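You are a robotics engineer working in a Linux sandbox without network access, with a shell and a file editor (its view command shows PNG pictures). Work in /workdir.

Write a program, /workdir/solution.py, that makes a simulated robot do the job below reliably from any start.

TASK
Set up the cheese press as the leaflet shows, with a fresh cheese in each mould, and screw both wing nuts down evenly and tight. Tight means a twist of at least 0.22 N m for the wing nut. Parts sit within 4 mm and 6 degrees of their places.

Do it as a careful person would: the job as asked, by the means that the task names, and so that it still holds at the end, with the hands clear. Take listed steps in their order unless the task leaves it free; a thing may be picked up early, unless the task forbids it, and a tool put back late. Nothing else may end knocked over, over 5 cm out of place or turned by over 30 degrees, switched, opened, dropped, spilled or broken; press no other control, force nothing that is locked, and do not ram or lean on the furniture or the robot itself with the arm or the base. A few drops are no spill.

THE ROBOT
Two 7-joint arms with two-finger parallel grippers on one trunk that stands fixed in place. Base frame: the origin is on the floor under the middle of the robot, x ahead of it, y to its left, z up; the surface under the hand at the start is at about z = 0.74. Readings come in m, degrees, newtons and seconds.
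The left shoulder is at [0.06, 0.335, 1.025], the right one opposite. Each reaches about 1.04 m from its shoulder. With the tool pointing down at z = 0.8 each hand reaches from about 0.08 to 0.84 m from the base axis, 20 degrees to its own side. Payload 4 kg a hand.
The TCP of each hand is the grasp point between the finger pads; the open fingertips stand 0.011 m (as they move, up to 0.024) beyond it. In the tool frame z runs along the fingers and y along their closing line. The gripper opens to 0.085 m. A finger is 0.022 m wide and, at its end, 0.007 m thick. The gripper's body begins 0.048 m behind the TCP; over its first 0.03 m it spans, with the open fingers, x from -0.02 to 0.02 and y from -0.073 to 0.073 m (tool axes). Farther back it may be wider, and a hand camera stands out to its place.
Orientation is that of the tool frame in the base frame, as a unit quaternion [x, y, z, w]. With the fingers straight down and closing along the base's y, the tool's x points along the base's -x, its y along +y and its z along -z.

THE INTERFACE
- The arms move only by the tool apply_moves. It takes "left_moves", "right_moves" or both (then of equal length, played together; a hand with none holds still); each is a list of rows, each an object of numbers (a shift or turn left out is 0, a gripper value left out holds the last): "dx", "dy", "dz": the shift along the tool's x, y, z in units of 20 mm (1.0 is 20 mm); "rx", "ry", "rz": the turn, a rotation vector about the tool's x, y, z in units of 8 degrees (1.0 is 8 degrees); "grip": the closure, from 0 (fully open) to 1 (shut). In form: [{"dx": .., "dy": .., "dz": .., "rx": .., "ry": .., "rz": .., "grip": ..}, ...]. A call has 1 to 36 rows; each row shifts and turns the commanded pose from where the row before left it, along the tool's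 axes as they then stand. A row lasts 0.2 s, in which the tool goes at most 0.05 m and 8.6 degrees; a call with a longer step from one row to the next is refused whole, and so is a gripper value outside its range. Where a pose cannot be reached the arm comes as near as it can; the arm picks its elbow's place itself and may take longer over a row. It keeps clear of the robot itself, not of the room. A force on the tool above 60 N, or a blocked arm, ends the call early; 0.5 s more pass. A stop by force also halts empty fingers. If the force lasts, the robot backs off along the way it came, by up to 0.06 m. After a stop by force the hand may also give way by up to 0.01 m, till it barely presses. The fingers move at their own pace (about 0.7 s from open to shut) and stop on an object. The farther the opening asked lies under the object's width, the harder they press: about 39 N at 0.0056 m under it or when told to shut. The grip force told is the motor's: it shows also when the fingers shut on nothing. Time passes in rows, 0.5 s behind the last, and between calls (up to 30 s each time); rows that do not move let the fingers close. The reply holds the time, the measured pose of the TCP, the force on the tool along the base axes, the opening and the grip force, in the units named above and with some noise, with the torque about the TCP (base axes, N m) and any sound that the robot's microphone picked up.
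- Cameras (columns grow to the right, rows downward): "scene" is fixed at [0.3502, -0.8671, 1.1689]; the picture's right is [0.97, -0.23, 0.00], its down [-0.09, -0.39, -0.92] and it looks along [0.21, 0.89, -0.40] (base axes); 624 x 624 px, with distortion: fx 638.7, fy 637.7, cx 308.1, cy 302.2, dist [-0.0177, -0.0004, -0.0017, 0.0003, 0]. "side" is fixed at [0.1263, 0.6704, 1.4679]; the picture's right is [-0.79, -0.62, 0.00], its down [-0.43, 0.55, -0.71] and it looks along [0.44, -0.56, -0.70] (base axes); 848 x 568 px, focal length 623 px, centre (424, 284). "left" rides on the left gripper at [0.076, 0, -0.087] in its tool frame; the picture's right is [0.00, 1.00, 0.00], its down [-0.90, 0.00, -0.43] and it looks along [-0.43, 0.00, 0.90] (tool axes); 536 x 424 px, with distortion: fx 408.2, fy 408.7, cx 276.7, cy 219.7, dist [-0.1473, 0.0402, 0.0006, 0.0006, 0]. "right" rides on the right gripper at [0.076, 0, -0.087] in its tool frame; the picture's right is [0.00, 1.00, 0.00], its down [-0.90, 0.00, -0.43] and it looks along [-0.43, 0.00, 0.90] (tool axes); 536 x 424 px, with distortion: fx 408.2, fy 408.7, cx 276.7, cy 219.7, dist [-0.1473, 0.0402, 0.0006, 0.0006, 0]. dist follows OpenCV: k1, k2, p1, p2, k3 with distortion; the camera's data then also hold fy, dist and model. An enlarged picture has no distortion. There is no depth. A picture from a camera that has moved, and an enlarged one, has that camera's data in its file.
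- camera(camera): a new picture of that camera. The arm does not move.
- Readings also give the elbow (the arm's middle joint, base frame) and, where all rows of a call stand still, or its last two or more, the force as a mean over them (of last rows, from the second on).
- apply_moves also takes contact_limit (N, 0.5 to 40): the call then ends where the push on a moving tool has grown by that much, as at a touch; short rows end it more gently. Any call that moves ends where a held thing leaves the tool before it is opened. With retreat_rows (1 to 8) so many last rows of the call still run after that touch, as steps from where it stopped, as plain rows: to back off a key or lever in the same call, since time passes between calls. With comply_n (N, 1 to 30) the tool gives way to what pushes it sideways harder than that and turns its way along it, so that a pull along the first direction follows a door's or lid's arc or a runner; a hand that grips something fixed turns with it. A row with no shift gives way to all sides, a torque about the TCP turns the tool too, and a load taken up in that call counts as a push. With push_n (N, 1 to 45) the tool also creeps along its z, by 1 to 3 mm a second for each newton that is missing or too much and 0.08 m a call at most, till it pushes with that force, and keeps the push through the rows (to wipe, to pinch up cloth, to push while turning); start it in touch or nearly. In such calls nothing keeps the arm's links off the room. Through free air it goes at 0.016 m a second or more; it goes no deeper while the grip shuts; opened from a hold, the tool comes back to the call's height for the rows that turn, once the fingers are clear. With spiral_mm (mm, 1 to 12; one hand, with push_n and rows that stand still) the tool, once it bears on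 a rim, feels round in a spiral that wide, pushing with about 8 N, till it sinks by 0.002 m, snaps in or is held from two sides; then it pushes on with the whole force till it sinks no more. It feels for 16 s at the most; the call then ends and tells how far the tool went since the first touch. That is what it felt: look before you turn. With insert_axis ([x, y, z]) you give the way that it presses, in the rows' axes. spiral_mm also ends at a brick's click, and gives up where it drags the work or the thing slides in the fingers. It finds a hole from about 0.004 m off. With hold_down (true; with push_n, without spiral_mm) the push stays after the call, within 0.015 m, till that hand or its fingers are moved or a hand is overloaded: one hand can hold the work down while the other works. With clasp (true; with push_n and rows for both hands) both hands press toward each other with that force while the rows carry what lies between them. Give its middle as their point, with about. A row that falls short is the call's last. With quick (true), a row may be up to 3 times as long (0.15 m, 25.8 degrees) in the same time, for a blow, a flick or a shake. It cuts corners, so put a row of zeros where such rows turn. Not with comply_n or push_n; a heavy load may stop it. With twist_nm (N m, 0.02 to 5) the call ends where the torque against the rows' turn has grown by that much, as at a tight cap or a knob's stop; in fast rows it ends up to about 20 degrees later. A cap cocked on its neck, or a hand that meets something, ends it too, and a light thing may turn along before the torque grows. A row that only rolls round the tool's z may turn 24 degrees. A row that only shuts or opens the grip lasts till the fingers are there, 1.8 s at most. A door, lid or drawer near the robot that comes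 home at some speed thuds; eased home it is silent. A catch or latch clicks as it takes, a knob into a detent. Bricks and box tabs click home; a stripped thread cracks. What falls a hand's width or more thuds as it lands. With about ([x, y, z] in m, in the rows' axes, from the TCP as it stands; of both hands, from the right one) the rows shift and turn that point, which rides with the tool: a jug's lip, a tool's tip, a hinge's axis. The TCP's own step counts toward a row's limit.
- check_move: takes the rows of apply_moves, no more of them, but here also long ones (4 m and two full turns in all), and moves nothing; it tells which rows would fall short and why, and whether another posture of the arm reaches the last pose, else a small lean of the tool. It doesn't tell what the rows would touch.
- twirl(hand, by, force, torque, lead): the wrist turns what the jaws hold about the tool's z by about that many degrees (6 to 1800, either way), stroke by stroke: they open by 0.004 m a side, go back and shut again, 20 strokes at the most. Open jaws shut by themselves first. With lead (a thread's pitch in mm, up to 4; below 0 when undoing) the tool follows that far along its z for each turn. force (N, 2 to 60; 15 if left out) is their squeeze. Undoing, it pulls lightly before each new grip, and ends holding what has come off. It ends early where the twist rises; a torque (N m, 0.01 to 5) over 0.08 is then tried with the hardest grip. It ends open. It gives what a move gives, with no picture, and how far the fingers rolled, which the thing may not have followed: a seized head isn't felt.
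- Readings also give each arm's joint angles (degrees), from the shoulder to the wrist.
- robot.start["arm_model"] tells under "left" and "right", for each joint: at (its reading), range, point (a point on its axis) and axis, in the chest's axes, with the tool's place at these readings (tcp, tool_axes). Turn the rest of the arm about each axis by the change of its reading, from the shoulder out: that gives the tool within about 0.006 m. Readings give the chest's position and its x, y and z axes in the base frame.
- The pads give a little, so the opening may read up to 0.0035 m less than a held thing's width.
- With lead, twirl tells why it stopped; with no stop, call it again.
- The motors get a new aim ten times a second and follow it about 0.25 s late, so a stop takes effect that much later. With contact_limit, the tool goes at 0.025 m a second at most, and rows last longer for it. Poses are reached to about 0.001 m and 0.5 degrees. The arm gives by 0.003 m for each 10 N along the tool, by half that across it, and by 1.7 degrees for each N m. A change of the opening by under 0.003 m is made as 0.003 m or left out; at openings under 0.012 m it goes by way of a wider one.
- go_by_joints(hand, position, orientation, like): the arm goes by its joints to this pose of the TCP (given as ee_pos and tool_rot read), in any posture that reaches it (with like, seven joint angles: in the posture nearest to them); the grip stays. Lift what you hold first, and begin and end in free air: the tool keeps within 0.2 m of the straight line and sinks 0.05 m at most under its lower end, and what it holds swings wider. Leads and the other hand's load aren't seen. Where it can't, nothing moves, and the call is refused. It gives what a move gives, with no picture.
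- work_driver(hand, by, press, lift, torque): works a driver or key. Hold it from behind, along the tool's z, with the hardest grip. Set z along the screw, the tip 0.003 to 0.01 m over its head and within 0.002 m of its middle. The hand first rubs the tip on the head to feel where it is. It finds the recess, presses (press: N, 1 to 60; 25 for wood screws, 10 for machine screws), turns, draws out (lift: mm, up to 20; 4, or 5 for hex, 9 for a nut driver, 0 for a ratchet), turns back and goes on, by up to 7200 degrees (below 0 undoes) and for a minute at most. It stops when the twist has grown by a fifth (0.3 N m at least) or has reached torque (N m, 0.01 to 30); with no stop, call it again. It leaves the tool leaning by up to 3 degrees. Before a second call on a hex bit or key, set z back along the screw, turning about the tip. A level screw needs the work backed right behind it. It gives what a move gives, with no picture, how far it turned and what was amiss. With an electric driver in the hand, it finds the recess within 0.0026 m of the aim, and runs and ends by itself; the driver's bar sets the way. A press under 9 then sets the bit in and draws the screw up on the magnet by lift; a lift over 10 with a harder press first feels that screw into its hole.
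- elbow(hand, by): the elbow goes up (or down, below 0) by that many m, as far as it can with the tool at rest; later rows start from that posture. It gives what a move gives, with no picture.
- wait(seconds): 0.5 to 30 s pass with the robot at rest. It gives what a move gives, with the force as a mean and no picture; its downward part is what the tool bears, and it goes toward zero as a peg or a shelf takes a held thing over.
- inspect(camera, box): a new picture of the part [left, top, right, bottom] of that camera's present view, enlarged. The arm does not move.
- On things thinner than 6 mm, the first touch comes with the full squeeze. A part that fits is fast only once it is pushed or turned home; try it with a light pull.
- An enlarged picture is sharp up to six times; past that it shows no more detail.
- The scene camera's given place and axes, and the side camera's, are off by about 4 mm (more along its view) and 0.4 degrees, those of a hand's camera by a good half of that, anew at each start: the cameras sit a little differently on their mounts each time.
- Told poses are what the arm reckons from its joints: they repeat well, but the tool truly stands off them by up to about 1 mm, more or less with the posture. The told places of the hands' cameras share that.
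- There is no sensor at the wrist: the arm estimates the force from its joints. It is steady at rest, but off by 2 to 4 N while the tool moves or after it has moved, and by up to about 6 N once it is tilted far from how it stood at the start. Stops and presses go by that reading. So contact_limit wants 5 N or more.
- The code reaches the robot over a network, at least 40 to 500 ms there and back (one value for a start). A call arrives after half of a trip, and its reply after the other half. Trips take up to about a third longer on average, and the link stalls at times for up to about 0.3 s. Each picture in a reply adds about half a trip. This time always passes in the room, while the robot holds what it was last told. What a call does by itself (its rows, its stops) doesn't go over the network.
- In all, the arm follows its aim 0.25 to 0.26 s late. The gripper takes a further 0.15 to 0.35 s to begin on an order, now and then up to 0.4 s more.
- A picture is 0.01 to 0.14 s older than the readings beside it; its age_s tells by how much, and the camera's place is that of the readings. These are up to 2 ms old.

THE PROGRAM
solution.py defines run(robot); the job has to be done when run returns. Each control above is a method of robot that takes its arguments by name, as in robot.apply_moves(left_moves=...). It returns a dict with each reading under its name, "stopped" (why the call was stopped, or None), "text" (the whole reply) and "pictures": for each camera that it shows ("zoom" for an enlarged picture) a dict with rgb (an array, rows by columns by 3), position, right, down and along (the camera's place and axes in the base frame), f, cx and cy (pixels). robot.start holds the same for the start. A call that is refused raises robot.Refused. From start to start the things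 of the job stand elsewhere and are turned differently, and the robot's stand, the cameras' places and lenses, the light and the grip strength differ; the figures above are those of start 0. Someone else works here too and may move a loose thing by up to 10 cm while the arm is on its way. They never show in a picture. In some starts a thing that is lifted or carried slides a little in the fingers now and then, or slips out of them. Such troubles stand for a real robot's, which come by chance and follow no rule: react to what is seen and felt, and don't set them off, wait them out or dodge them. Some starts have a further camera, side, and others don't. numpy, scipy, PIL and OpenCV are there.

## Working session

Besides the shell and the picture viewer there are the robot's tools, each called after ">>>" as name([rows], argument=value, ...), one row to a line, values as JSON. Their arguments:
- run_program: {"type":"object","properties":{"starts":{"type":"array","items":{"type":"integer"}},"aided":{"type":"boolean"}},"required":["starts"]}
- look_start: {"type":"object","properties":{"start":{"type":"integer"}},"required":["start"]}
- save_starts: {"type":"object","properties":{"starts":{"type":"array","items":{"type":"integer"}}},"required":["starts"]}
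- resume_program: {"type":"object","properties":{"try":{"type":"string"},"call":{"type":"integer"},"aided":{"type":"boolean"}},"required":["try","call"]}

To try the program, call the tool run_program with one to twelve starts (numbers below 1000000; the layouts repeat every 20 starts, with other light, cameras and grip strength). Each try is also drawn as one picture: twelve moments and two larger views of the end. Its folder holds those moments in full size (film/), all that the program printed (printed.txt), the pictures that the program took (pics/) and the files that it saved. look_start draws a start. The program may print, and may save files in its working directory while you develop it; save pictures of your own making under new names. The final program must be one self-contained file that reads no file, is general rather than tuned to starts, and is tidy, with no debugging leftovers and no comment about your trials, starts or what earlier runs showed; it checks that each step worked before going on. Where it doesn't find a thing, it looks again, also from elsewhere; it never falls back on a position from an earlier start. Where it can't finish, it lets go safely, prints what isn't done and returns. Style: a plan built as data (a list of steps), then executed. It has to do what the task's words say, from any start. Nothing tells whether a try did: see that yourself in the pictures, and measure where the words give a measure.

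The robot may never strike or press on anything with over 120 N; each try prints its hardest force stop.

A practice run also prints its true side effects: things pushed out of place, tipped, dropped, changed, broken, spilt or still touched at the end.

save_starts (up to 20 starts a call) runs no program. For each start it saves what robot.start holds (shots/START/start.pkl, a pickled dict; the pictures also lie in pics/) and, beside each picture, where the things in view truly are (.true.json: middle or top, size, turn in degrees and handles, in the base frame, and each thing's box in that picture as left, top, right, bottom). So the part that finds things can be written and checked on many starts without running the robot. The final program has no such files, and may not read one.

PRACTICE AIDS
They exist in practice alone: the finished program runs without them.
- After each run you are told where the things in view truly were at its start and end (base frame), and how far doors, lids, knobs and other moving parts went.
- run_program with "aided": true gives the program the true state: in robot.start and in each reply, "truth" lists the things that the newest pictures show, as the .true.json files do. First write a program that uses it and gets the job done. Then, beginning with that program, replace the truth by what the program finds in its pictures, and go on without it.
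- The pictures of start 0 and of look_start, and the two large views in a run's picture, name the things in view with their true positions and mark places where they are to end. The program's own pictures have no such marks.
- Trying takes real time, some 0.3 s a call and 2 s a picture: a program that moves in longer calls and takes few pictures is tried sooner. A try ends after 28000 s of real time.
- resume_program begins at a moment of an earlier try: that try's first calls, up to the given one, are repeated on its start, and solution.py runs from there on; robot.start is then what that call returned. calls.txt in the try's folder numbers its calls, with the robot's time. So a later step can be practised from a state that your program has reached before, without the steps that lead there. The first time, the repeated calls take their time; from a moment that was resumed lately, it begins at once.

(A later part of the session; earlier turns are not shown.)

```bash
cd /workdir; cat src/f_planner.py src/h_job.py
```

```text
# ------------------------------------------------------------------------------ grips and carries

# Widths between the pads: of the part, on the way to it, as asked for when holding, and to let go.
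Jaws = namedtuple("Jaws", "width opening squeeze release")
# The tool's pose in the part's frame, the point it pinches, and whether the part can be fitted from this grip.
Grip = namedtuple("Grip", "tool point jaws cost fine")
# A pose to bring a part to: how high it starts to go in, how far above it it is let go, and its turn on the way in.
Goal = namedtuple("Goal", "pose rest entry drop swing fine", defaults=(0.0, 0.0, 0.0, False))
Carry = namedtuple("Carry", "cost hand thing grip pick goal")

APPROACH, HOVER = 0.035, 0.008
DISC = "the follower's disc"
# The greatest tilts at which parts may be let go and still fall onto their feet.
SLANTS = {NUT: (28,), MOULD: (28,), CHEESE: (28,), PUSHER: (28,), FOLLOWER: (28, 45, 55), WASHER: (28, 45), BAR: (45,)}
JAWS = {kind: Jaws(*np.array(widths) * MM) for kind, widths in {
    PAN: (2, 25, 0, 20), BOARD: (14, 35, 0, 30), MOULD: (60, 80, 0, 70), CHEESE: (51, 72, 49.6, 62),
    FOLLOWER: (16, 35, 0, 28), PUSHER: (38, 58, 0, 50), BAR: (34, 47, 0, 45), WASHER: (28, 44, 0, 38),
    NUT: (48, 64, 0, 60), DISC: (52, 72, 0, 64)}.items()}


def pinches(point, yaws, floor, jaws, rest=UPRIGHT, rolls=(0,), cost=0.0, fine=True):
    """Grips on a point of a resting part, in millimetres, with the pads' lowest corner at the height floor."""
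    point = np.array(point) * MM
    for yaw, pitch, roll in itertools.product(yaws, (0, 10, -10, 20, -20, 30, -30), rolls):
        R = spin(spin(Z, yaw)[:, 0], roll) @ pointing(yaw, pitch)
        corner = PAD_HALF * abs(R[2, 0]) + (jaws.opening / 2 + 0.007) * abs(R[2, 1])
        depth = (point[2] - floor * MM - corner) / -R[2, 2]
        tool = rest.inverse() @ Pose(point + (depth - fingertip(jaws.width)) * R[:, 2], R)
        awkward = cost + 0.04 * abs(pitch) + 0.02 * max(0, -pitch) + 0.1 * abs(roll)
        if depth > 0:
            yield Grip(tool, rest.local(point), jaws, awkward, fine and abs(pitch) <= 20 and not roll)


def bar_grips():
    for side, (offset, cost) in itertools.product((-1, 1), ((50, 0.0), (70, 0.8), (100, 1.5))):
        point, yaw = (side * offset, 0, 13), 90 + 90 * side
        yield from pinches(point, [yaw], 2.5, JAWS[BAR], UPRIGHT, (0, 7, -7, 14, -14), cost, offset < 80)
        yield from pinches(point, [yaw + 180], 2.5, JAWS[BAR], UPRIGHT, (0, 7, -7, 14, -14), cost + 0.5, False)


def lying_nut_grips(rest, length):
    """Endwise, to move the nut, and by its wing tips, of which one may lie right on the table."""
    endwise = Jaws(length * MM, 0.036, 0.0, 0.028)
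    yield from pinches((0, -3, 9), (0, 180), 1.5, endwise, rest, cost=1.0, fine=False)
    for slant, side in itertools.product((0,) if rest is NUT_ROLLED else range(-30, 51, 10), (1, -1)):
        R = pointing(90 * side, slant * side)
        edge, y = (-side, max(3.5, 12 - 0.3 * slant)) if slant > 0 else (side, -5 - 0.2 * slant)
        tool = Pose(np.array([0, y, 0.4]) * MM - R @ (edge * PAD_HALF, 0, fingertip(JAWS[NUT].width)), R)
        yield Grip(rest.inverse() @ tool, 0.015 * Z, JAWS[NUT], 0.7 * (slant < 40) + 0.01 * (50 - slant) + 0.3 * (side < 0), False)


def tumbled_grips(kind, rest, height, jaws):
    """Across a round part that has tipped over, best slanted from its top's side; or endwise, to move it."""
    point, top, length = height * MM * Z, kind.shape.size[0] / MM, kind.shape.bounds[1, 2]
    if round(rest.tilt) == 90 and kind is not FOLLOWER:
        endwise = Jaws(length, length + 0.018, (length - 0.0008) * bool(jaws.squeeze), length + 0.012)
        yield from pinches((0, 0, top - 10), (0, 180), max(top / 2 - 8, top - 24), endwise, rest, cost=1.0, fine=False)
    for slant, side, depth in itertools.product(range(-45, 61, 15), (1, -1), (0.008, 0.004)):
        R = pointing(90 * side, slant * side)
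        tool = Pose(rest(point) + (depth - fingertip(jaws.width)) * R[:, 2], R)
        cost = 0.01 * abs(slant - rest.tilt / 2) + 0.3 * (side < 0) + 0.5 * (depth < 0.008)
        yield Grip(rest.inverse() @ tool, point, jaws, cost, False)


GRIPS = {key: sorted(grips, key=lambda grip: grip.cost) for key, grips in {
    (PAN, UPRIGHT): [*pinches((20, 46, 13), [180], 7, JAWS[PAN]), *pinches((-20, 46, 13), [0], 7, JAWS[PAN])],
    (BOARD, UPRIGHT): pinches((0, 0, 26), range(0, 180, 30), 17, JAWS[BOARD]),
    (MOULD, UPRIGHT): pinches((0, 0, 38), [0], 25, JAWS[MOULD]),
    (CHEESE, UPRIGHT): pinches((0, 0, 37), [0], 29, JAWS[CHEESE]),
    (FOLLOWER, UPRIGHT): pinches((0, 0, 23), [0], 15, JAWS[FOLLOWER]),
    (PUSHER, UPRIGHT): pinches((0, 0, 20), [0], 10, JAWS[PUSHER]),
    (BAR, UPRIGHT): bar_grips(),
    (WASHER, ON_POST): pinches((0, 0, 2), [0], -4, JAWS[WASHER]),
    (WASHER, UPRIGHT): pinches((0, 0, 3.5), [0], 1.1, JAWS[WASHER]),
    (NUT, UPRIGHT): pinches((0, 0, 14), [90], 5, JAWS[NUT]),
    (NUT, NUT_LYING): lying_nut_grips(NUT_LYING, 16),
    (NUT, NUT_ROLLED): lying_nut_grips(NUT_ROLLED, 16.5),
    (NUT, NUT_SLUMPED): lying_nut_grips(NUT_SLUMPED, 18.8),
    (BAR, *BAR.tumbles): [grip for x in (-40, 0, 40) for grip in pinches(
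        (x, 0, 26), (0, 180), 17, Jaws(0.02, 0.04, 0.0, 0.05), *BAR.tumbles, fine=False)],
    **{(kind, rest): tumbled_grips(kind, rest, height, JAWS[like])
       for kind, height, like in ((MOULD, 36, MOULD), (CHEESE, 30, CHEESE), (FOLLOWER, 6, DISC), (PUSHER, 20, PUSHER),
                                  (WASHER, 2, WASHER)) for rest in kind.tumbles}}.items()}


def resting_pose(goal, held):
    """The tool's pose that brings a part, held at this pose, to where it is let go."""
    return (goal.pose @ held.inverse()).shifted(goal.drop * Z)


class Planner:
    """Chooses hand, grip and goal for one thing, by way of free spots on the table if need be."""

    def __init__(self, room, hands, thing, failures):
        self.room, self.hands, self.thing, self.failures = room, hands, thing, failures
        self.obstacles = room.obstacles([thing])

    def cheapest(self, hand, options, opening):
        """The cost and the choice of the best option: a choice, its own cost, and the tool's poses for it."""
        strained = []
        for choice, cost, tools in options:
            if hand.strain(tools[0]) < np.inf:
                cost += sum(norm(tools[0].p - failed.p) < 0.03 and norm(turn_of(tools[0].R.T @ failed.R)) < 25
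                            for failed in self.failures)
                strained.append((cost + max(map(hand.strain, tools)), choice, tools))
        best = np.inf, None
        for cost, choice, tools in sorted(strained, key=lambda option: option[0]):
            above = [tools[0].shifted(rise * Z) for rise in (0.025, 0.055, 0.085, 0.12)]
            for share, poses in (1, tools), (0.5, above):
                if cost < best[0]:
                    cost += share * max(self.obstacles.squeeze(tool, opening) for tool in poses)
            if cost < best[0]:
                best = cost, choice
        return best

    def best_pick(self, hand, grip, pose, rest):
        options = [(part, 0.0, [part @ grip.tool, (part @ grip.tool).shifted(APPROACH * Z)])
                   for part in look_alikes(self.thing.kind.period, pose, rest)]
        return self.cheapest(hand, options, grip.jaws.opening)

    def ways_to(self, goal):
        """The goals that come to the same as this one. A part that is let go at a slant settles on its foot."""
        kind = self.thing.kind
        slants = SLANTS[kind] if self.thing.rest.tilt and goal.rest is UPRIGHT and not goal.fine else ()
        slanted = [kind.tipped(slant) for slant in slants]
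        for pose in look_alikes(0 if goal.swing else kind.period, goal.pose, goal.rest):
            yield goal._replace(pose=pose)
            for rest in slanted:
                yield goal._replace(pose=pose @ Pose(R=rest.R), drop=rest.p[2] + 0.0006)

    def best_goal(self, hand, grip, held, goals):
        options = []
        for goal in (way for goal in goals if grip.fine or not goal.fine for way in self.ways_to(goal)):
            tool = resting_pose(goal, held)
            tools = [tool, tool.shifted((goal.entry + HOVER) * Z)]
            tools += [tool.turned(-share * goal.swing * Z, goal.pose.p) for share in (0.5, 1) if goal.swing]
            if abs(tool.R[2, 1]) < 0.75:
                options.append((goal, 0.017 * goal.pose.tilt * (goal.rest is UPRIGHT), tools))
        return self.cheapest(hand, options, grip.jaws.release)

    def best_carry(self, pose, rest, goals, memory):
        """The cheapest single carry from a pose to one of the goals; memory keeps what the goals cost."""
        best = Carry(np.inf, *[None] * 5)
        for grip, hand in itertools.product(GRIPS[self.thing.kind, rest], self.hands):
            key = hand, grip.tool.p.tobytes(), grip.tool.R.tobytes(), grip.fine
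            if grip.cost >= best.cost or memory.get(key, [0])[0] + grip.cost >= best.cost:
                continue
            cost, part = self.best_pick(hand, grip, pose, rest)
            if grip.cost + cost < best.cost:
                if key not in memory:
                    memory[key] = self.best_goal(hand, grip, grip.tool.inverse(), goals)
                if grip.cost + cost + memory[key][0] < best.cost:
                    best = Carry(grip.cost + cost + memory[key][0], hand, self.thing, grip, part, memory[key][1])
        return best

    def free_spots(self, rest):
        """Goals on the table, place by place. The fingers reach below a washer, so it is let go higher."""
        drop = 0.0055 if self.thing.kind is WASHER else 0.0
        return [[Goal(pose, rest, drop=drop) for pose in poses] for poses in self.room.free_spots(self.thing, rest)]

    def stepping_stones(self, goals, rest, limit, places):
        """Free spots, at so many places at most, from which one carry leads to one of the goals."""
        stones, memory = [], {}
        for spots in self.free_spots(rest)[:8 * places] if goals else []:
            good = [spot for spot in spots if self.best_carry(spot.pose, rest, goals, memory).cost < limit]
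            stones, places = stones + good, places - bool(good)
            if not places:
                break
        return stones

    def on_its_side(self):
        """The rest in which the thing is put down if it cannot be stood up at once."""
        if self.thing.kind is NUT:
            return [NUT_ROLLED] * bool(self.thing.rest.tilt)
        return [rest for rest in self.thing.kind.tumbles if abs(rest.tilt - 90) < 1 and self.thing.rest.tilt]

    def spot_for_load(self, hand):
        """A free spot on the table on which the hand can put what it holds."""
        grip = hand.load.grip
        for rest in (UPRIGHT, *self.on_its_side()):
            options = [self.best_goal(hand, grip, grip.tool.inverse(), spots) for spots in self.free_spots(rest)]
            ranked = [(cost + 0.03 * rank, goal) for rank, (cost, goal) in enumerate(options) if cost < np.inf]
            if ranked:
                return min(ranked, key=lambda option: option[0])[1]
        raise GiveUp(f"there is no room to put the {self.thing.kind.name} down")

    def next_carry(self, seat):
        """The first of the fewest carries that bring the thing to its seat, with easy ones preferred."""
        thing = self.thing
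        for limit, places in (3.5, 5), (6.0, 5), (np.inf, 5), (np.inf, 150):
            goals = [seat]
            for rest in (UPRIGHT, *self.on_its_side(), None):
                carry = self.best_carry(thing.pose, thing.rest, goals, {})
                if carry.cost < limit:
                    return carry._replace(cost=carry.cost + 10 * (not carry.goal.fine) + 10 * bool(carry.goal.rest.tilt))
                if rest is None:
                    break
                goals = self.stepping_stones(goals, rest, limit, places)
        return None


# -------------------------------------------------------------------------------------- the job

# Where a part belongs: on which side, at which place in which part's frame, and by which parts it is aimed.
Seat = namedtuple("Seat", "kind side support at guides floors entry drop swing")

FORK, FORK_HEIGHT, FORK_PLAY, FORK_LEAD = 0.022, 0.007, 38.8, 12.0
WRIST_SWEEP = 135


class Job:
    """The steps of the job. After a Trouble, each can be taken up again from the state that it left."""

    def __init__(self, robot):
        self.pilot = Pilot(robot)
        self.room, self.hands = self.pilot.room, self.pilot.hands
        self.failures, self.misses = [], 0

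    def planner(self, thing):
        return Planner(self.room, self.hands, thing, self.failures)

    def take_stock(self):
        for hand in self.hands:
            hand.rise(max(0, 1.09 - hand.aim.p[2]), 0.03)
            hand.calibrate()
        missing = self.pilot.search([thing for thing in self.room.things if not thing.pose])
        names = [thing.kind.name for thing in missing if thing.kind is not LEAFLET]
        if names:
            raise GiveUp("nowhere to be seen: " + ", ".join(names))
        self.room.add_rods()

    # ---- picking up

    def choose(self, seat):
        """The next carry toward the seat: of a part that is in the way, or else of the one that is easiest."""
        carries = [self.planner(thing).next_carry(self.goal_of(seat)) for thing in self.room.loose(seat.kind) if thing.pose]
        if not any(carries):
            raise GiveUp(f"no hand can get at the {seat.kind.name}")
        return min(filter(None, carries), key=lambda carry: (carry.thing.last_seen is None, carry.cost))

    def pick_up(self, carry):
        """Takes the part, unless a close look shows it too far off for the grip that was planned."""
        hand, thing, grip, jaws = carry.hand, carry.thing, carry.grip, carry.grip.jaws
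        rest, tool = thing.rest, carry.pick @ grip.tool
        self.failures.append(tool)
        vantage = self.pilot.vantage(hand, tool.shifted(APPROACH * Z), [thing], OVER_PARTS, jaws.opening)
        self.pilot.travel(hand, vantage, jaws.opening)
        if thing.awry:
            self.pilot.examine([hand.look()[0]], thing)
        else:
            self.pilot.locate([hand.look()[0]], thing, 0.007, 10)
        part = likest(thing.kind, thing.pose, carry.pick, rest)
        tool = part @ grip.tool
        if norm(part.p - carry.pick.p) > 0.007 or norm(turn_of(part.R.T @ carry.pick.R)) > 9:
            self.failures.pop()
            return False
        as_planned = thing.rest is rest or (thing.rest is NUT_LYING and rest is NUT_ROLLED)
        if not as_planned or not self.room.obstacles([thing]).allow(tool, jaws.opening):
            return False
        self.pilot.come_over(hand, tool)
        if hand.feel(tool, 8) > 0.002:
            raise Trouble(f"the fingers met something on their way to the {thing.kind.name}")
        if not hand.grasp(jaws):
            width = hand.opening
            hand.open_to(jaws.opening)
            if width < jaws.width / 2:
                raise Missing(thing)
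            raise Trouble(f"the fingers shut to {width / MM:.1f} mm on the {thing.kind.name}")
        hand.load = Load(thing, grip, grip.tool.inverse().shifted(hand.pose.local(tool.p) * (1, 0, 1)))
        thing.lose()
        self.failures.pop()
        hand.rise(APPROACH)
        return True

    # ---- putting down

    def goal_of(self, seat):
        support = self.room.part(seat.support, seat.side).pose
        return Goal(support @ Pose(seat.at), UPRIGHT, seat.entry, seat.drop, seat.swing, True)

    def line_up(self, hand, goal, seat):
        """Looks at the part and its seat together, from above each of the seat's floors, and corrects the goal."""
        turn, views = self.goal_of(seat).pose.inverse() @ goal.pose, []
        for floor in seat.floors:
            hover = resting_pose(goal, hand.load.pose).shifted((goal.entry + HOVER) * Z)
            guides = [self.room.nearest(kind, hover.p) for kind in seat.guides]
            self.pilot.travel(hand, self.pilot.vantage(hand, hover, guides, floor))
            view, tool = hand.look()
            if not self.pilot.check_hold(hand, view, tool):
                raise Trouble(f"the {seat.kind.name} is not made out between the fingers")
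            views.append(view)
            for guide in guides:
                self.pilot.locate(views, guide)
            goal = goal._replace(pose=self.goal_of(seat).pose @ turn)
        return goal

    def nudged(self, pose, hand):
        """After a miss, the aim is varied a little; the crossbar's about the rod that the camera sees."""
        if self.misses == 1:
            return pose
        if hand.load.thing.kind is BAR and self.misses < 4:
            rod = self.room.nearest(ROD_END, hand.pose(hand.mount.p))
            return pose.turned(0.45 * (-1) ** self.misses * Z, rod.pose.p)
        return pose.shifted(0.001 * spin(Z, 120 * self.misses)[:, 0])

    def lower(self, hand, goal):
        """Feels the part down into place, and sees on the way that it has not caught on an edge; gives the last view."""
        kind, rest = hand.load.thing.kind, resting_pose(goal, hand.load.pose)
        self.pilot.come_over(hand, rest)
        for height, allowed in [(goal.entry - 0.007, 0.003), (0, 0.006)] if goal.entry > 0.015 else [(0, 0.003)]:
            if hand.feel(rest.shifted((height - 0.0006) * Z)) > 0.0022 and kind in (WASHER, NUT):
                hand.wriggle()
                rod = self.room.nearest(ROD_END, goal.pose.p)
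                self.room.place(rod, rod.pose.shifted(level(hand.pose(hand.load.pose.p) - rod.pose.p)))
            view, tool = hand.look()
            self.pilot.check_hold(hand, view, tool)
            above = ((tool @ hand.load.pose)(kind.shape.skin) - goal.pose(kind.shape.skin))[:, 2] - goal.drop - height
            if above.max() > allowed:
                raise Trouble(f"the {kind.name} stays {above.max() / MM:.1f} mm above its place")
            if kind is BAR and self.pilot.off_the_rods(view, tool @ hand.load.pose):
                raise Trouble("the crossbar is not on both rods")
        return view

    def centre(self, hand, view, side):
        """Shifts the held part within its play toward its place over the base, so that the plays do not add up."""
        base = self.room.base
        found = fit([view], BASE.shape, base.pose, on_table(BASE, UPRIGHT, 0.005, 2), self.room.screens(base))
        off = level(found.pose(side * STACK * X) - hand.pose(hand.load.pose.p))
        if found.quality > CONVINCING and 0.001 < norm(off) < 0.007:
            centred = Pose(hand.pose.p + unit(off) * min(norm(off), 0.002), hand.aim.R)
            hand.rise(0.002)
            hand.feel(centred)

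    def let_go(self, hand, goal):
        thing, grip, held = hand.load
        pose = levelled(hand.pose @ held, goal.rest)
        thing.pose = pose.shifted((goal.pose.p[2] - pose.p[2]) * Z)
        thing.rest, hand.load = goal.rest, None
        hand.open_to(grip.jaws.release)
        hand.rise(0.03)
        return thing

    def set_down(self, hand, goal):
        """Puts the held part on the table; the hand makes up for a slide in the fingers if it has the room."""
        rest = resting_pose(goal, hand.load.grip.tool.inverse())
        self.failures.append(rest)
        self.pilot.travel(hand, rest.shifted((OVER_PARTS - TABLE) * Z))
        self.pilot.check_hold(hand, *hand.look())
        thing, grip, held = hand.load
        corrected = resting_pose(goal, held @ Pose(R=spin(Z, -turn_of(grip.tool.R @ held.R)[2])))
        if self.room.obstacles().allow(corrected, grip.jaws.release):
            rest = corrected
        rest = rest.shifted(-0.0006 * Z)
        self.pilot.come_over(hand, rest)
        if hand.feel(rest) > 0.003 and hand.feel(rest) > 0.012:
            raise Trouble(f"the {thing.kind.name} met something on its way down to the table")
        self.failures.pop()
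        self.let_go(hand, goal)

    def seated(self, thing, seat):
        """Counts a loose part to the press if it sits in the seat."""
        place = self.goal_of(seat).pose
        if not thing.pose or norm(level(thing.pose.p - place.p)) > 0.0045:
            return False
        turn = wrap(thing.pose.yaw - place.yaw, thing.kind.period) if thing.kind.period and not seat.swing else 0
        if not -0.006 < thing.pose.p[2] - place.p[2] < 0.003 or max(abs(turn), thing.pose.tilt) > 5:
            return False
        thing.pose = Pose.flat(*thing.pose.p[:2], place.p[2], likest(thing.kind, thing.pose, place).yaw)
        thing.rest, thing.awry = UPRIGHT, False
        self.room.add_to_press(thing)
        return True

    def confirm(self, hand, thing, seat):
        """Sees that the part which was let go sits in its place; if it seems not to, looks from another side too."""
        self.pilot.travel(hand, self.pilot.vantage(hand, hand.aim, [thing], TABLE))
        views, expected = [hand.look()[0]], thing.pose
        with contextlib.suppress(Missing):
            self.pilot.examine(views, thing)
            if self.seated(thing, seat):
                return
        thing.pose, thing.rest, thing.awry = expected, UPRIGHT, False
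        views.append(self.pilot.look_closely(thing, 130 if yaw_and_lean(hand.aim.R)[0] < 0 else 230))
        self.pilot.examine(views, thing)
        if not self.seated(thing, seat):
            raise Trouble(f"the {thing.kind.name} does not sit in its place")

    def fit_part(self, seat):
        """Brings a part to its seat, by way of the table if it has to be turned or to change hands."""
        for _ in range(10):
            hand = next((hand for hand in self.hands if hand.load), None)
            if hand:
                thing, grip, held = hand.load
                _, goal = self.planner(thing).best_goal(hand, grip, held, [self.goal_of(seat)])
                if not goal or self.misses >= 4:
                    goal = self.planner(thing).spot_for_load(hand)
            else:
                parts = self.room.loose(seat.kind)
                if self.pilot.search([thing for thing in parts if not thing.pose]):
                    raise GiveUp(f"a {seat.kind.name} is nowhere to be seen")
                if any(self.seated(thing, seat) for thing in parts):
                    return
                carry = self.choose(seat)
                hand, goal, self.misses = carry.hand, carry.goal, 0
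                if not self.pick_up(carry):
                    continue
            if not goal.fine:
                self.set_down(hand, goal)
                continue
            self.misses += 1
            goal = self.line_up(hand, goal, seat)
            view = self.lower(hand, goal._replace(pose=self.nudged(goal.pose, hand)))
            if seat.kind in (BOARD, MOULD, PUSHER):
                self.centre(hand, view, seat.side)
            if not seat.swing:
                return self.confirm(hand, self.let_go(hand, goal), seat)
            hand.screw_on(seat.swing)
            return self.room.add_to_press(self.let_go(hand, goal))
        raise Trouble(f"the {seat.kind.name} gets no nearer to its place")

    # ---- screwing down

    def fork_pose(self, hand, nut):
        """The nearly shut fingers astride the nut's wings, with room for a long turn of the wrist."""
        hub = nut.pose.p + (FORK_HEIGHT + 0.006) * Z
        poses = [hand.leaned(Pose(hub + (fingertip(FORK) - 0.006) * Z, pointing(nut.pose.yaw - FORK_LEAD + half)), hub)
                 for half in (0, 180)]
        return max(poses, key=lambda pose: (hand.heading(pose) - WRIST_SWEEP) % 360)

    def stroke(self, nut, degrees, pace, twist):
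        """Drives the nut round by at most so many degrees; gives the twist that stopped it (or 0) and the turn."""
        hand = min(self.hands, key=lambda hand: max(0.68, norm(hand.arm(self.fork_pose(hand, nut)))) + 0.001 * hand.parked)
        self.pilot.travel(hand, self.fork_pose(hand, nut).shifted(0.024 * Z), FORK)
        self.pilot.locate([hand.look()[0]], nut, 0.004, 25)
        fork = self.fork_pose(hand, nut)
        if hand.feel(fork) > 0.003:
            raise Trouble("the fingers do not get astride the wing nut")
        slack = FORK_PLAY - FORK_LEAD
        degrees = min(degrees, hand.heading(fork) + WRIST_SWEEP - slack)
        hand.play(hand.roll(slack - 6, 8))
        free = hand.torque[2]
        stopped = hand.play(hand.roll(degrees + 6, pace), twist_nm=twist)
        loaded = hand.torque[2]
        rolled = wrap(yaw_and_lean(fork.R)[0] - yaw_and_lean(hand.pose.R)[0] - 150) + 150
        turned = max(0, rolled - slack)
        nut.pose = nut.pose.turned(-turned * Z).shifted(-turned / 360 * THREAD_PITCH * Z)
        eased = hand.roll(-12, 6)
        hand.play(eased + hand.way(eased[-1], eased[-1].shifted(0.024 * Z), step=0.012))
        return loaded - (free + hand.torque[2]) / 2 if stopped else 0.0, turned

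    def run_down(self, side):
        """Spins a nut down to just above its washer."""
        nut, height = self.room.part(NUT, side), self.room.part(WASHER, side).pose.p[2] + 0.0046
        while (degrees := (nut.pose.p[2] - height) / THREAD_PITCH * 360) > 30:
            twist, _ = self.stroke(nut, degrees, 20, 0.6)
            if twist:
                raise Trouble("the wing nut met a twist on its way down")

    def tighten(self, degrees, pace, twist, give, times):
        """Drives the nuts by turns, till each has so many times borne most of the twist and given way only so far."""
        firm = {side: [] for side in BOTH}
        for _ in range(16):
            for side, twists in firm.items():
                borne, turned = self.stroke(self.room.part(NUT, side), degrees, pace, twist)
                if borne > 0.6 * twist and turned < give:
                    twists.append(borne)
            if all(len(twists) >= times for twists in firm.values()):
                return print("twist at the nuts: " + ", ".join(f"{max(twists):.2f} N m" for twists in firm.values()))
        raise GiveUp("the wing nuts do not get tight")

    def stand_clear(self):
        for hand in self.hands:
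            self.pilot.park(hand)

    # ---- when something goes wrong

    def recover(self, trouble):
        """Backs off from the work, and forgets what has turned out wrong."""
        for hand in self.hands:
            if hand.load and isinstance(trouble, Slipped):
                thing, grip, held = hand.load
                thing.lose((hand.pose @ held).p)
                hand.load = None
                hand.open_to(grip.jaws.opening)
            if isinstance(trouble, Short) and trouble.hand is hand:
                hand.unwind()
            elif not hand.parked and not isinstance(trouble, Missing):
                hand.rise(0.04)
        if isinstance(trouble, Missing) and trouble.thing.fitted:
            self.pilot.find_press()
        elif isinstance(trouble, Missing):
            trouble.thing.lose()

    def perform(self, step, setbacks):
        trouble = None
        for _ in range(TRIES):
            try:
                if trouble:
                    self.recover(trouble)
                return step.action(self, *step.details)
            except setbacks as setback:
                trouble = setback
                print(f"{step.words}: {trouble}")
        raise GiveUp(f"it went wrong {TRIES} times")

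    def put_load_down(self):
        for hand in self.hands:
            if hand.load:
                self.set_down(hand, self.planner(hand.load.thing).spot_for_load(hand))
        self.stand_clear()


# ------------------------------------------------------------------------------------- the plan

Step = namedtuple("Step", "words action details")

TRIES = 12
SIDES = {-1: "right ", 0: "", 1: "left "}


def fittings(kind, sides, support, x, z, entry, guides=None, floors=(TABLE,), drop=0, swing=0):
    """The steps that fit a part on each side, with the lengths in millimetres."""
    return [Step(f"fit the {SIDES[side]}{kind.name}", Job.fit_part, [
        Seat(kind, side, support, (side * x * MM, 0, z * MM), guides or [support], floors, entry * MM, drop * MM, swing)])
        for side in sides]


MIDDLE, BOTH = (0,), (-1, 1)
PLAN = [
    Step("find the parts", Job.take_stock, []),
    *fittings(PAN, MIDDLE, BASE, x=0, z=26, entry=8, floors=(OVER_PRESS, TABLE)),
    *fittings(BOARD, MIDDLE, PAN, x=0, z=4, entry=16),
    *fittings(MOULD, BOTH, BOARD, x=46, z=8, entry=5),
    *fittings(CHEESE, BOTH, MOULD, x=0, z=0, entry=27, drop=23),
    *fittings(FOLLOWER, BOTH, MOULD, x=0, z=44, entry=6),
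    *fittings(PUSHER, BOTH, FOLLOWER, x=0, z=12, entry=19),
    *fittings(BAR, MIDDLE, BASE, x=0, z=124, entry=34, guides=[BASE, ROD_END]),
    *fittings(WASHER, BOTH, ROD_END, x=0, z=-14, entry=8, drop=6, guides=[BAR, ROD_END]),
    *fittings(NUT, BOTH, ROD_END, x=0, z=-3.4, entry=4, swing=120, guides=[WASHER, ROD_END]),
    *[Step(f"run the {SIDES[side]}wing nut down", Job.run_down, [side]) for side in BOTH],
    Step("draw both nuts snug", Job.tighten, [100, 3, 0.35, 180, 1]),
    Step("tighten both nuts", Job.tighten, [40, 1.2, 0.62, 18, 2]),
    Step("take the hands away", Job.stand_clear, []),
]


def run(robot):
    job, setbacks = Job(robot), (Trouble, robot.Refused, ValueError, cv2.error)
    for number, step in enumerate(PLAN):
        try:
            job.perform(step, setbacks)
        except GiveUp as reason:
            print(f"Giving up: {reason}. Not done: " + "; ".join(left.words for left in PLAN[number:]))
            with contextlib.suppress(GiveUp):
                job.perform(Step("let go", Job.put_load_down, []), setbacks)
            return
    print("The press is set up and both wing nuts are tight.")
```

```bash
cd /workdir; ls runs | tail -20; ls runs/041_start79 | grep -v state_ | head -30; grep -n "no way" runs/041_start*/log.txt | awk -F: '{print $1}' | uniq -c; cat dev/footer.py 2>/dev/null | head -150; ls dev
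```

```text
038_start72
038_start73
038_start75
038_start77
039_start60
039_start73
040_start60
040_start73
041_start61
041_start65
041_start68
041_start69
041_start70
041_start71
041_start74
041_start76
041_start78
041_start79
041_start80
041_start82
calls.txt
film
film.png
fits.pkl
joints.txt
log.txt
pics
printed.txt
solution.py
     23 runs/041_start61/log.txt
     14 runs/041_start68/log.txt
     31 runs/041_start69/log.txt
     16 runs/041_start70/log.txt
     26 runs/041_start71/log.txt
     25 runs/041_start74/log.txt
     14 runs/041_start76/log.txt
     16 runs/041_start78/log.txt
     41 runs/041_start79/log.txt
     20 runs/041_start80/log.txt
     14 runs/041_start82/log.txt


# ================= development footer =================
import sys as _sys, time as _time, traceback as _tb, os as _os
_NAME={BASE:'cheese press base',PAN:'whey pan',BOARD:'draining board',MOULD:'cheese mould',CHEESE:'fresh cheese',FOLLOWER:'follower',PUSHER:'pusher block',WASHER:'washer',BAR:'crossbar',NUT:'wing nut',ROD_END:'cheese press base'}
class _D: since=0; guard=170; n=-1; calls=0; truth=[]; clock=0; log=None; fits=None; pic=None
def _say(*a): print(_D.calls,'%.0fs'%_D.clock,*a,file=_D.log,flush=True)
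def _f(v,k=1000,n=1): return '('+' '.join('%.*f'%(n,x*k) for x in np.atleast_1d(v))+')'
class _Robot:
    def __init__(s,r): s.r,s.start,s.Refused=r,r.start,r.Refused
    def __getattr__(s,name):
        def call(**kw):
            _D.calls+=1; _D.since+=1
            if _D.since>_D.guard: _say('GUARD'); print('GUARD'); raise _Stop
            try: r=getattr(s.r,name)(**kw)
            except s.Refused as e: _say('REFUSED',e); raise
            _D.clock=r.get('clock',_D.clock); _D.reply=r
            if 'truth' in r: _D.truth=r['truth']
            if r.get('pictures') and name!='apply_moves': k,p=list(r['pictures'].items())[0]; _D.n+=1; _D.pic=(_D.n,k,{a:b for a,b in p.items() if a!='rgb'})
            if r.get('stopped'):
                h='left' if 'left_moves' in kw else 'right'; _say('   stop',r['stopped'][:95].replace('the force on the tool changed by as much as was asked','CONTACT').split(';')[0],'F',r[h+'_ft_force'],'Tz',r[h+'_ft_torque'][2])
            if name in('apply_moves','elbow','go_by_joints'):
                h=kw.get('hand') or ('left' if 'left_moves' in kw else 'right'); print(_D.calls,name[:5],h,len(kw.get(h+'_moves',[])),_f(np.array(r[h+'_ee_pos']),1000,0),'yaw %.0f'%yaw_and_lean(Rotation.from_quat(r[h+'_tool_rot']).as_matrix())[0],_f(yaw_and_lean(Rotation.from_quat(r[h+'_tool_rot']).as_matrix())[1][:2],1,0),'q',r[h+'_joint angles'],'elbow',_f(np.array(r[h+'_elbow']),1000,0),file=_D.joints,flush=True)
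                if 'fell short' in r['text'] or 'falls short' in r['text']: print(r['text'],file=_D.joints,flush=True)
            for k in r:
                if any(w in k for w in('sound','hear','micro')): _say('   SOUND',k,r[k])
            return r
        return call
def _err(kind,pose):
    T=[t for t in _D.truth if t['name']==_NAME.get(kind)]
    if not T: return '',None
    if kind is ROD_END:
        t=T[0]; c=min((Pose.flat(*t['centre'][:2],TABLE,t['yaw'])(np.array([s*ROD,0,ROD_TOP])) for s in(-1,1)),key=lambda c:norm(c-pose.p)); return 'err'+_f(pose.p-c),t
    c=pose(kind.shape.bounds.mean(0)); t=min(T,key=lambda t:norm(c-t['centre'])); yaw=bearing(pose.R[:,2])+90 if pose.tilt>60 else pose.yaw
    return 'err'+_f(c-t['centre'])+(' dyaw %.1f'%wrap(yaw-t['yaw'],180) if kind.period else '')+' tilt %.1f/%d'%(pose.tilt,t['tilt']),t
_fit=fit
def fit(views,shape,guess,free,screens=()):
    F=_fit(views,shape,guess,free,screens); who=_sys._getframe(1).f_code.co_name; kind=[k for k in _NAME if k.shape is shape]
    if who not in('take_stock','whereabouts'):
        e,t=_err(kind[0],F.pose) if kind else ('',None)
        _say('  ','#%d'%_D.n,who,kind[0].name if kind else 'pads','q %.2f seen %.2f doubt %.2f dist %.0f'%(F.quality,F.seen,F.doubt*1000,norm(views[0].camera.p-guess.p)*1000),'moved',_f(F.pose.p-guess.p),_f(turn_of(F.pose.R@guess.R.T),1),e)
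        _pk.dump(_dumps(dict(who=who,pic=_D.pic,camera=views[0].camera,vscreens=views[0].screens,shape=shape,guess=guess,free=free,screens=list(screens),fit=F,truth=t),globals()),_D.fits); _D.fits.flush()
    return F
def _wrap(cls,name,before=None,after=None):
    f=getattr(cls,name)
    def g(s,*a,**k):
        if before: before(s,*a,**k)
        r=f(s,*a,**k)
        if after: after(s,r,*a,**k)
        return r
    setattr(cls,name,g)
def _tool(t): y,l=yaw_and_lean(t.R); return '%s yaw %.0f lean %.0f'%(_f(t.p,1000,0),y,norm(l))
_wrap(Job,'pick_up',lambda s,c:_say(' pick',c.thing.kind.name,c.hand.name,'cost %.1f'%c.cost,_tool(c.pick@c.grip.tool),'->',_tool(resting_pose(c.goal,c.grip.tool.inverse())),'fine' if c.goal.fine else 'table'),lambda s,r,c:_say('   held' if r else '   replan',c.hand.opening,c.hand.squeeze))
_wrap(Hand,'feel',None,lambda s,r,g,*a:_say('   feel off',_f(s.pose.p-g.p),'rot',_f(turn_of(s.pose.R@g.R.T),1),'F',s.force))
_wrap(Job,'stroke',None,lambda s,r,nut,*a:_say(' stroke y %.0f'%(nut.pose.p[1]*1000),_f(a,1),'z %.2f'%(nut.pose.p[2]*1000),'twist %.2f turned %.0f'%r,_err(NUT,nut.pose)[0]))
_wrap(Job,'recover',lambda s,t:_say('TROUBLE',type(t).__name__,t))
_wrap(Room,'take_stock',None,lambda s,r,views,wanted,*a:_say(' stock',*['%s:%s'%(t.kind.name[:6],_err(t.kind,t.pose)[0][3:].split(')')[0]+')' if t.pose else 'NONE') for t in wanted]))
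def _save(job,r,step,*a):
    if step in PLAN:
        i=PLAN.index(step); _D.since=0; _D.guard=250 if i>14 else 170; _say('DONE',i,step.words,'cpu %.0f'%_time.process_time()); open('state_%d.pkl'%_D.calls,'wb').write(_dumps((i+1,job),globals(),{'robot':job.hands[0].robot}))
        if i>=_STOP: raise _Stop
class _Stop(Exception): pass
_wrap(Job,'perform',None,_save)
_run=run
def run(robot):
    global Job,PLAN
    np.set_printoptions(precision=1,suppress=True); _D.log=open('log.txt','w'); _D.fits=open('fits.pkl','wb'); _D.joints=open('joints.txt','w'); robot=_Robot(robot)
    try:
        if _RESUME and robot.start['clock']>1:
            import zlib,base64; _D.calls,blob=_RESUME[min(_RESUME,key=lambda c:abs(c-robot.start['clock']))]; _D.truth=robot.start.get('truth',[])
            first,job=_loads(zlib.decompress(base64.b64decode(blob)),globals(),{'robot':robot}); setbacks=(Trouble,robot.Refused)
            for step in PLAN[first:]: job.perform(step,setbacks)
        else: _run(robot)
    except _Stop: pass
    except Exception: _say(_tb.format_exc()); print(_tb.format_exc()[-900:])
_wrap(View,'__init__',lambda s,picture,*a:setattr(s,'picture',picture))
def _stray(s,r,views,thing,*a):
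    T=[t for t in _D.truth if t['name']==_NAME.get(thing.kind) and not any(o.kind is thing.kind and o is not thing and norm(o.middle-t['centre'])<.012 for o in s.known())]; out=[]
    for f in r:
        c=f.pose(thing.kind.shape.middle)
        if len(out)<3 and all(norm(c-o[0])>.01 or abs(f.pose.tilt-o[1].pose.tilt)>20 for o in out): out.append((c,f))
    _say(' stray',len(views),thing.kind.name,'truly',*['%s tilt %d'%(_f(np.array(t['centre']),1000,0),t['tilt']) for t in T],*['| %.2f e%.0f t%d%s'%(f.merit,1000*min([norm(c-t['centre']) for t in T],default=-.001),f.pose.tilt,'a'*f.awry) for c,f in out],'cpu %.0f'%(_time.process_time()-_D.t0))
    if len(views)<5: open('stray_%d.pkl'%_D.calls,'wb').write(_dumps((s,thing,[(v.picture,v.camera,v.screens) for v in views],a,T),globals()))
_wrap(Room,'whereabouts',lambda *a:setattr(_D,'t0',_time.process_time()),_stray)
_wrap(Job,'choose',lambda s,seat:any(t.awry or t.last_seen is not None and t.rest.tilt for t in s.room.loose(seat.kind)) and open('choose_%d.pkl'%_D.calls,'wb').write(_dumps((s,seat),globals(),{'robot':s.hands[0].robot})))
_wrap(Hand,'settle_on',lambda s,aim,limits:_say('   short:',_D.reply['text'][:1500].replace('\n',' ')) if norm(s.pose.p-aim.p)>.006 and not limits else None)
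_wrap(Job,'centre',lambda s,h,*a:setattr(_D,'p0',h.pose.p),lambda s,r,h,*a:_say(' centre',_f(h.pose.p-_D.p0)))
build.py
c1.py
c2.py
c3.py
c4.py
c5.py
c6.py
c7.py
c8.py
chaos.py
e1.py
e10.py
e11.py
e12.py
e13.py
e14.py
e15.py
e16.py
e17.py
e2.py
e20.py
e20a.py
e3.py
e4.py
e5.py
e6.py
e7.py
e8.py
e9.py
eo.py
fits.py
footer.py
g1.py
g2.py
g3.py
h1.py
h2.py
j1.py
lib0.py
lib1.py
load.py
m1.png
m2.png
m3.png
mont.py
mounts.pkl
n2.py
n3.py
ng.py
ortho.py
p1.py
p2.py
p3.py
pick.py
pv.py
q1.py
q2.py
qs.py
qt.py
r1.py
s1.py
s10.py
s11.py
s12.py
s2.py
s3.py
s4.py
s5.py
s6.py
s7.py
s8.py
s9.py
sn.py
sub.py
survey.py
sv.py
t1.py
t2.py
t3.py
t4.py
t5.py
t6.py
t7.py
t8.py
v1.py
v2.py
vis.py
x1.py
x2.py
x3.py
x4.py
x5.py
x6.py
x7.py
```

```bash
cd /workdir; for s in 68 79; do echo == $s; grep -n -B6 -A3 "REFUSED" runs/041_start$s/log.txt | cut -c1-220 | head -50; done
```

```text
== 68
316-294 603s    feel off (-0.4 0.2 0.2) rot (0.1 0.0 0.1) F [0.1 0.2 3.5]
317-296 606s  pick wing nut left cost 12.6 (408 -55 762) yaw 120 lean 0 -> (405 3 766) yaw 90 lean 62 table
318-299 615s    #81 locate wing nut q 0.65 seen 0.70 doubt 0.32 dist 182 moved (2.6 0.5 0.0) (-8.1 14.0 -2.4) err(0.0 -0.9 0.1) dyaw -0.3 tilt 89.7/90
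319-299 615s    #81 locate wing nut q 0.48 seen 0.45 doubt 0.26 dist 178 moved (2.8 2.8 0.0) (0.0 0.0 -7.6) err(-0.5 1.1 -1.7) dyaw -5.6 tilt 119.5/90
320-300 620s    feel off (-1.5 -0.3 -1.2) rot (0.3 -0.0 -0.1) F [-1.8  0.5  0.1]
321-303 624s    held 0.0471 23.9
322:305 628s REFUSED it found no way there; nothing moved
323-305 628s TROUBLE Refused it found no way there; nothing moved
324:307 630s REFUSED it found no way there; nothing moved
325-307 630s TROUBLE Refused it found no way there; nothing moved
326:309 632s REFUSED it found no way there; nothing moved
327-309 632s TROUBLE Refused it found no way there; nothing moved
328:311 635s REFUSED it found no way there; nothing moved
329-311 635s TROUBLE Refused it found no way there; nothing moved
330:313 638s REFUSED it found no way there; nothing moved
331-313 638s TROUBLE Refused it found no way there; nothing moved
332:315 641s REFUSED it found no way there; nothing moved
333-315 641s TROUBLE Refused it found no way there; nothing moved
334:317 643s REFUSED it found no way there; nothing moved
335-317 643s TROUBLE Refused it found no way there; nothing moved
336:319 646s REFUSED row 28 steps farther than a row can; nothing moved
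337-319 646s TROUBLE Refused row 28 steps farther than a row can; nothing moved
338:321 649s REFUSED row 22 steps farther than a row can; nothing moved
339-321 649s TROUBLE Refused row 22 steps farther than a row can; nothing moved
340-325 668s    #82 check_hold wing nut q 0.68 seen 0.59 doubt 0.65 dist 136 moved (-0.4 0.4 -0.9) (-0.6 -2.7 -11.5) err(0.9 0.6 0.0) dyaw 2.2 tilt 27.2/28
341-325 668s    #82 check_hold wing nut q 0.79 seen 0.62 doubt 0.68 dist 136 moved (0.1 0.7 -1.9) (-1.1 -5.5 -13.5) err(1.1 0.9 -0.8) dyaw 0.1 tilt 26.2/28
== 79
263-250 489s DONE 13 fit the left washer cpu 76
264-250 489s  pick wing nut right cost 12.0 (369 -294 764) yaw 122 lean 40 -> (357 -47 769) yaw -120 lean 22 table
265-255 510s    #71 locate wing nut q 0.68 seen 0.61 doubt 0.90 dist 185 moved (-0.4 0.8 0.0) (0.3 -0.5 -0.2) err(-0.3 -1.1 0.0) dyaw -0.9 tilt 90.0/90
266-255 510s    #71 locate wing nut q 0.49 seen 0.56 doubt 0.22 dist 180 moved (-0.0 0.6 0.0) (0.0 -0.0 0.3) err(0.1 -1.3 -1.7) dyaw -0.4 tilt 119.5/90
267-256 515s    feel off (-0.2 0.0 -0.5) rot (0.2 -0.2 0.2) F [ 0.1 -0.1 -3.3]
268-259 519s    held 0.0479 22.2
269:261 523s REFUSED it found no way there; nothing moved
270-261 523s TROUBLE Refused it found no way there; nothing moved
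271:263 524s REFUSED it found no way there; nothing moved
272-263 524s TROUBLE Refused it found no way there; nothing moved
273:265 528s REFUSED it found no way there; nothing moved
274-265 528s TROUBLE Refused it found no way there; nothing moved
275:267 532s REFUSED it found no way there; nothing moved
276-267 532s TROUBLE Refused it found no way there; nothing moved
277:269 536s REFUSED it found no way there; nothing moved
278-269 536s TROUBLE Refused it found no way there; nothing moved
279:271 539s REFUSED it found no way there; nothing moved
280-271 539s TROUBLE Refused it found no way there; nothing moved
281:273 543s REFUSED it found no way there; nothing moved
282-273 543s TROUBLE Refused it found no way there; nothing moved
283:275 546s REFUSED it found no way there; nothing moved
284-275 546s TROUBLE Refused it found no way there; nothing moved
285:277 550s REFUSED it found no way there; nothing moved
286-277 550s TROUBLE Refused it found no way there; nothing moved
287:279 554s REFUSED it found no way there; nothing moved
288-279 554s TROUBLE Refused it found no way there; nothing moved
289:281 558s REFUSED it found no way there; nothing moved
290-281 558s TROUBLE Refused it found no way there; nothing moved
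291:283 562s REFUSED it found no way there; nothing moved
292:284 562s REFUSED it found no way there; nothing moved
293-284 562s TROUBLE Refused it found no way there; nothing moved
294:286 568s REFUSED it found no way there; nothing moved
295-286 568s TROUBLE Refused it found no way there; nothing moved
296:288 572s REFUSED it found no way there; nothing moved
297-288 572s TROUBLE Refused it found no way there; nothing moved
298:290 576s REFUSED it found no way there; nothing moved
299-290 576s TROUBLE Refused it found no way there; nothing moved
300:292 580s REFUSED it found no way there; nothing moved
301-292 580s TROUBLE Refused it found no way there; nothing moved
302:294 584s REFUSED it found no way there; nothing moved
303-294 584s TROUBLE Refused it found no way there; nothing moved
304:296 588s REFUSED it found no way there; nothing moved
305-296 588s TROUBLE Refused it found no way there; nothing moved
306:298 592s REFUSED it found no way there; nothing moved
307-298 592s TROUBLE Refused it found no way there; nothing moved
308:300 596s REFUSED it found no way there; nothing moved
309-300 596s TROUBLE Refused it found no way there; nothing moved
310:301 596s REFUSED row 5 steps farther than a row can; nothing moved
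311-301 596s TROUBLE Refused row 5 steps farther than a row can; nothing moved
312:302 596s REFUSED row 5 steps farther than a row can; nothing moved
```

```bash
cd /workdir; for s in 61 65 68 69 70 71 74 76 78 79 80 82; do echo == $s; grep "go_by" runs/041_start$s/joints.txt | cut -c1-170; done; sed -n '/^30[0-9] /p;/^31[0-9] /p;/^32[0-9] /p' runs/041_start68/joints.txt | cut -c1-170
```

```text
== 61
== 65
== 68
== 69
351 go_by left 0 (354 -97 1140) yaw 120 (-54 -31) q [111.5, -8.4, 55.4, 125.2, -1.6, -2.3, 9.5] elbow (88 379 1442)
359 go_by left 0 (420 330 1140) yaw -180 (0 -0) q [1.7, 6.0, 2.1, 82.9, 0.0, 90.9, 0.1] elbow (104 334 1443)
== 70
== 71
16 go_by left 0 (420 330 1140) yaw 180 (-0 -0) q [-4.3, 6.3, -4.7, 82.5, 0.5, 91.1, -0.3] elbow (105 339 1443)
== 74
25 go_by right 0 (420 -330 1140) yaw 180 (0 -0) q [-2.0, 6.3, -1.9, 82.6, 0.1, 91.2, 0.0] elbow (106 -337 1443)
== 76
25 go_by right 0 (420 -330 1140) yaw -180 (0 -0) q [-0.8, 6.0, -0.6, 82.9, 0.1, 90.8, 0.3] elbow (104 -336 1443)
273 go_by right 0 (671 -136 1140) yaw -143 (30 -40) q [-23.1, 22.3, -43.2, 88.4, -8.8, 28.4, 31.5] elbow (201 -398 1416)
== 78
25 go_by right 0 (420 -330 1140) yaw 180 (0 -0) q [-0.4, 6.1, -0.1, 82.8, -0.1, 91.0, 0.2] elbow (105 -336 1443)
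309 go_by right 0 (504 47 1140) yaw -120 (54 -31) q [-31.0, 25.0, -75.1, 109.4, -26.3, 6.8, 55.6] elbow (203 -427 1409)
== 79
16 go_by left 0 (420 330 1140) yaw 180 (-0 -0) q [-0.4, 6.2, -0.2, 82.6, 0.0, 91.1, 0.5] elbow (106 336 1443)
28 go_by right 0 (420 -330 1140) yaw -180 (-0 -0) q [0.0, 6.1, 0.1, 82.8, 0.1, 90.9, 0.4] elbow (104 -335 1443)
253 go_by right 0 (369 -294 1140) yaw 122 (-34 -21) q [31.7, -2.3, -12.8, 104.9, -141.5, -88.0, 72.8] elbow (47 -344 1445)
== 80
357 go_by left 0 (453 -98 1140) yaw 120 (-53 -31) q [-20.0, 18.4, -70.6, 111.9, -18.1, 1.8, 38.0] elbow (176 382 1426)
== 82
300 apply left 18 (408 -55 760) yaw 118 (0 -0) q [47.3, 48.0, -0.9, 90.8, 1.2, 41.4, 13.6] elbow (276 104 1306)
301 apply left 1 (408 -55 762) yaw 118 (-0 -0) q [47.1, 47.8, -1.0, 90.9, 1.2, 41.2, 13.8] elbow (276 105 1307)
302 apply left 3 (408 -55 762) yaw 118 (0 0) q [47.1, 47.9, -1.0, 90.9, 1.2, 41.4, 13.8] elbow (276 105 1307)
303 apply left 4 (408 -54 796) yaw 118 (0 0) q [47.6, 44.4, -0.1, 90.0, 0.1, 45.7, 14.7] elbow (262 116 1325)
304 apply left 13 (409 -55 1139) yaw 117 (0 0) q [47.0, 30.2, -1.5, 48.8, 0.8, 101.1, 14.3] elbow (208 179 1388)
306 apply left 5 (409 -56 1178) yaw 117 (0 0) q [47.2, 32.4, -1.4, 37.6, 0.8, 110.2, 14.4] elbow (217 168 1380)
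308 apply left 5 (408 -55 1219) yaw 118 (-5 -4) q [47.2, 28.1, -1.6, 37.5, 0.9, 107.9, 14.2] elbow (199 188 1396)
310 apply left 5 (409 -55 1259) yaw 117 (-9 -8) q [46.9, 26.1, -1.8, 33.5, 0.8, 108.5, 14.4] elbow (190 199 1403)
312 apply left 5 (408 -55 1300) yaw 117 (-13 -12) q [47.1, 24.1, -1.8, 29.8, 1.2, 108.4, 14.4] elbow (181 208 1409)
314 apply left 5 (409 -56 1338) yaw 117 (-17 -15) q [47.0, 23.5, -1.9, 23.9, 1.1, 109.6, 14.5] elbow (178 211 1411)
316 apply left 5 (409 -55 1380) yaw 117 (-22 -19) q [46.8, 22.6, -2.0, 18.7, 0.8, 109.5, 14.5] elbow (174 216 1413)
318 apply left 5 (409 -56 1419) yaw 118 (-27 -24) q [46.8, 19.9, -2.1, 18.3, 1.0, 105.5, 14.4] elbow (162 230 1421)
320 apply left 5 (408 -55 1460) yaw 118 (-33 -29) q [46.6, 17.1, -2.3, 18.4, 0.9, 100.8, 14.4] elbow (149 244 1427)
322 apply left 5 (409 -55 1499) yaw 118 (-38 -34) q [46.2, 14.5, -2.6, 19.2, 0.8, 95.4, 14.5] elbow (136 258 1432)
323 apply left 36 (403 -53 1303) yaw -106 (18 -41) q [82.7, 29.6, 26.2, 36.8, 33.4, 107.4, -121.6] elbow (93 122 1389)
324 apply left 32 (404 -52 823) yaw -120 (53 -31) q [79.7, 72.5, 20.8, 55.6, 26.8, 94.6, -133.4] elbow (138 -64 1149)
326 apply left 18 (403 -53 766) yaw -119 (52 -30) q [79.1, 77.2, 20.3, 54.3, 24.5, 90.8, -137.1] elbow (143 -72 1116)
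327 apply left 1 (403 -53 765) yaw -119 (52 -30) q [79.1, 77.4, 20.3, 54.2, 24.5, 90.8, -137.2] elbow (143 -73 1115)
328 apply left 4 (403 -53 795) yaw -119 (52 -30) q [79.4, 74.1, 20.8, 55.7, 24.9, 91.9, -135.8] elbow (140 -67 1138)
329 apply left 19 (379 440 1059) yaw 180 (-0 -0) q [-8.1, 4.0, 12.1, 100.1, -0.9, 75.8, 20.5] elbow (90 340 1444)
```

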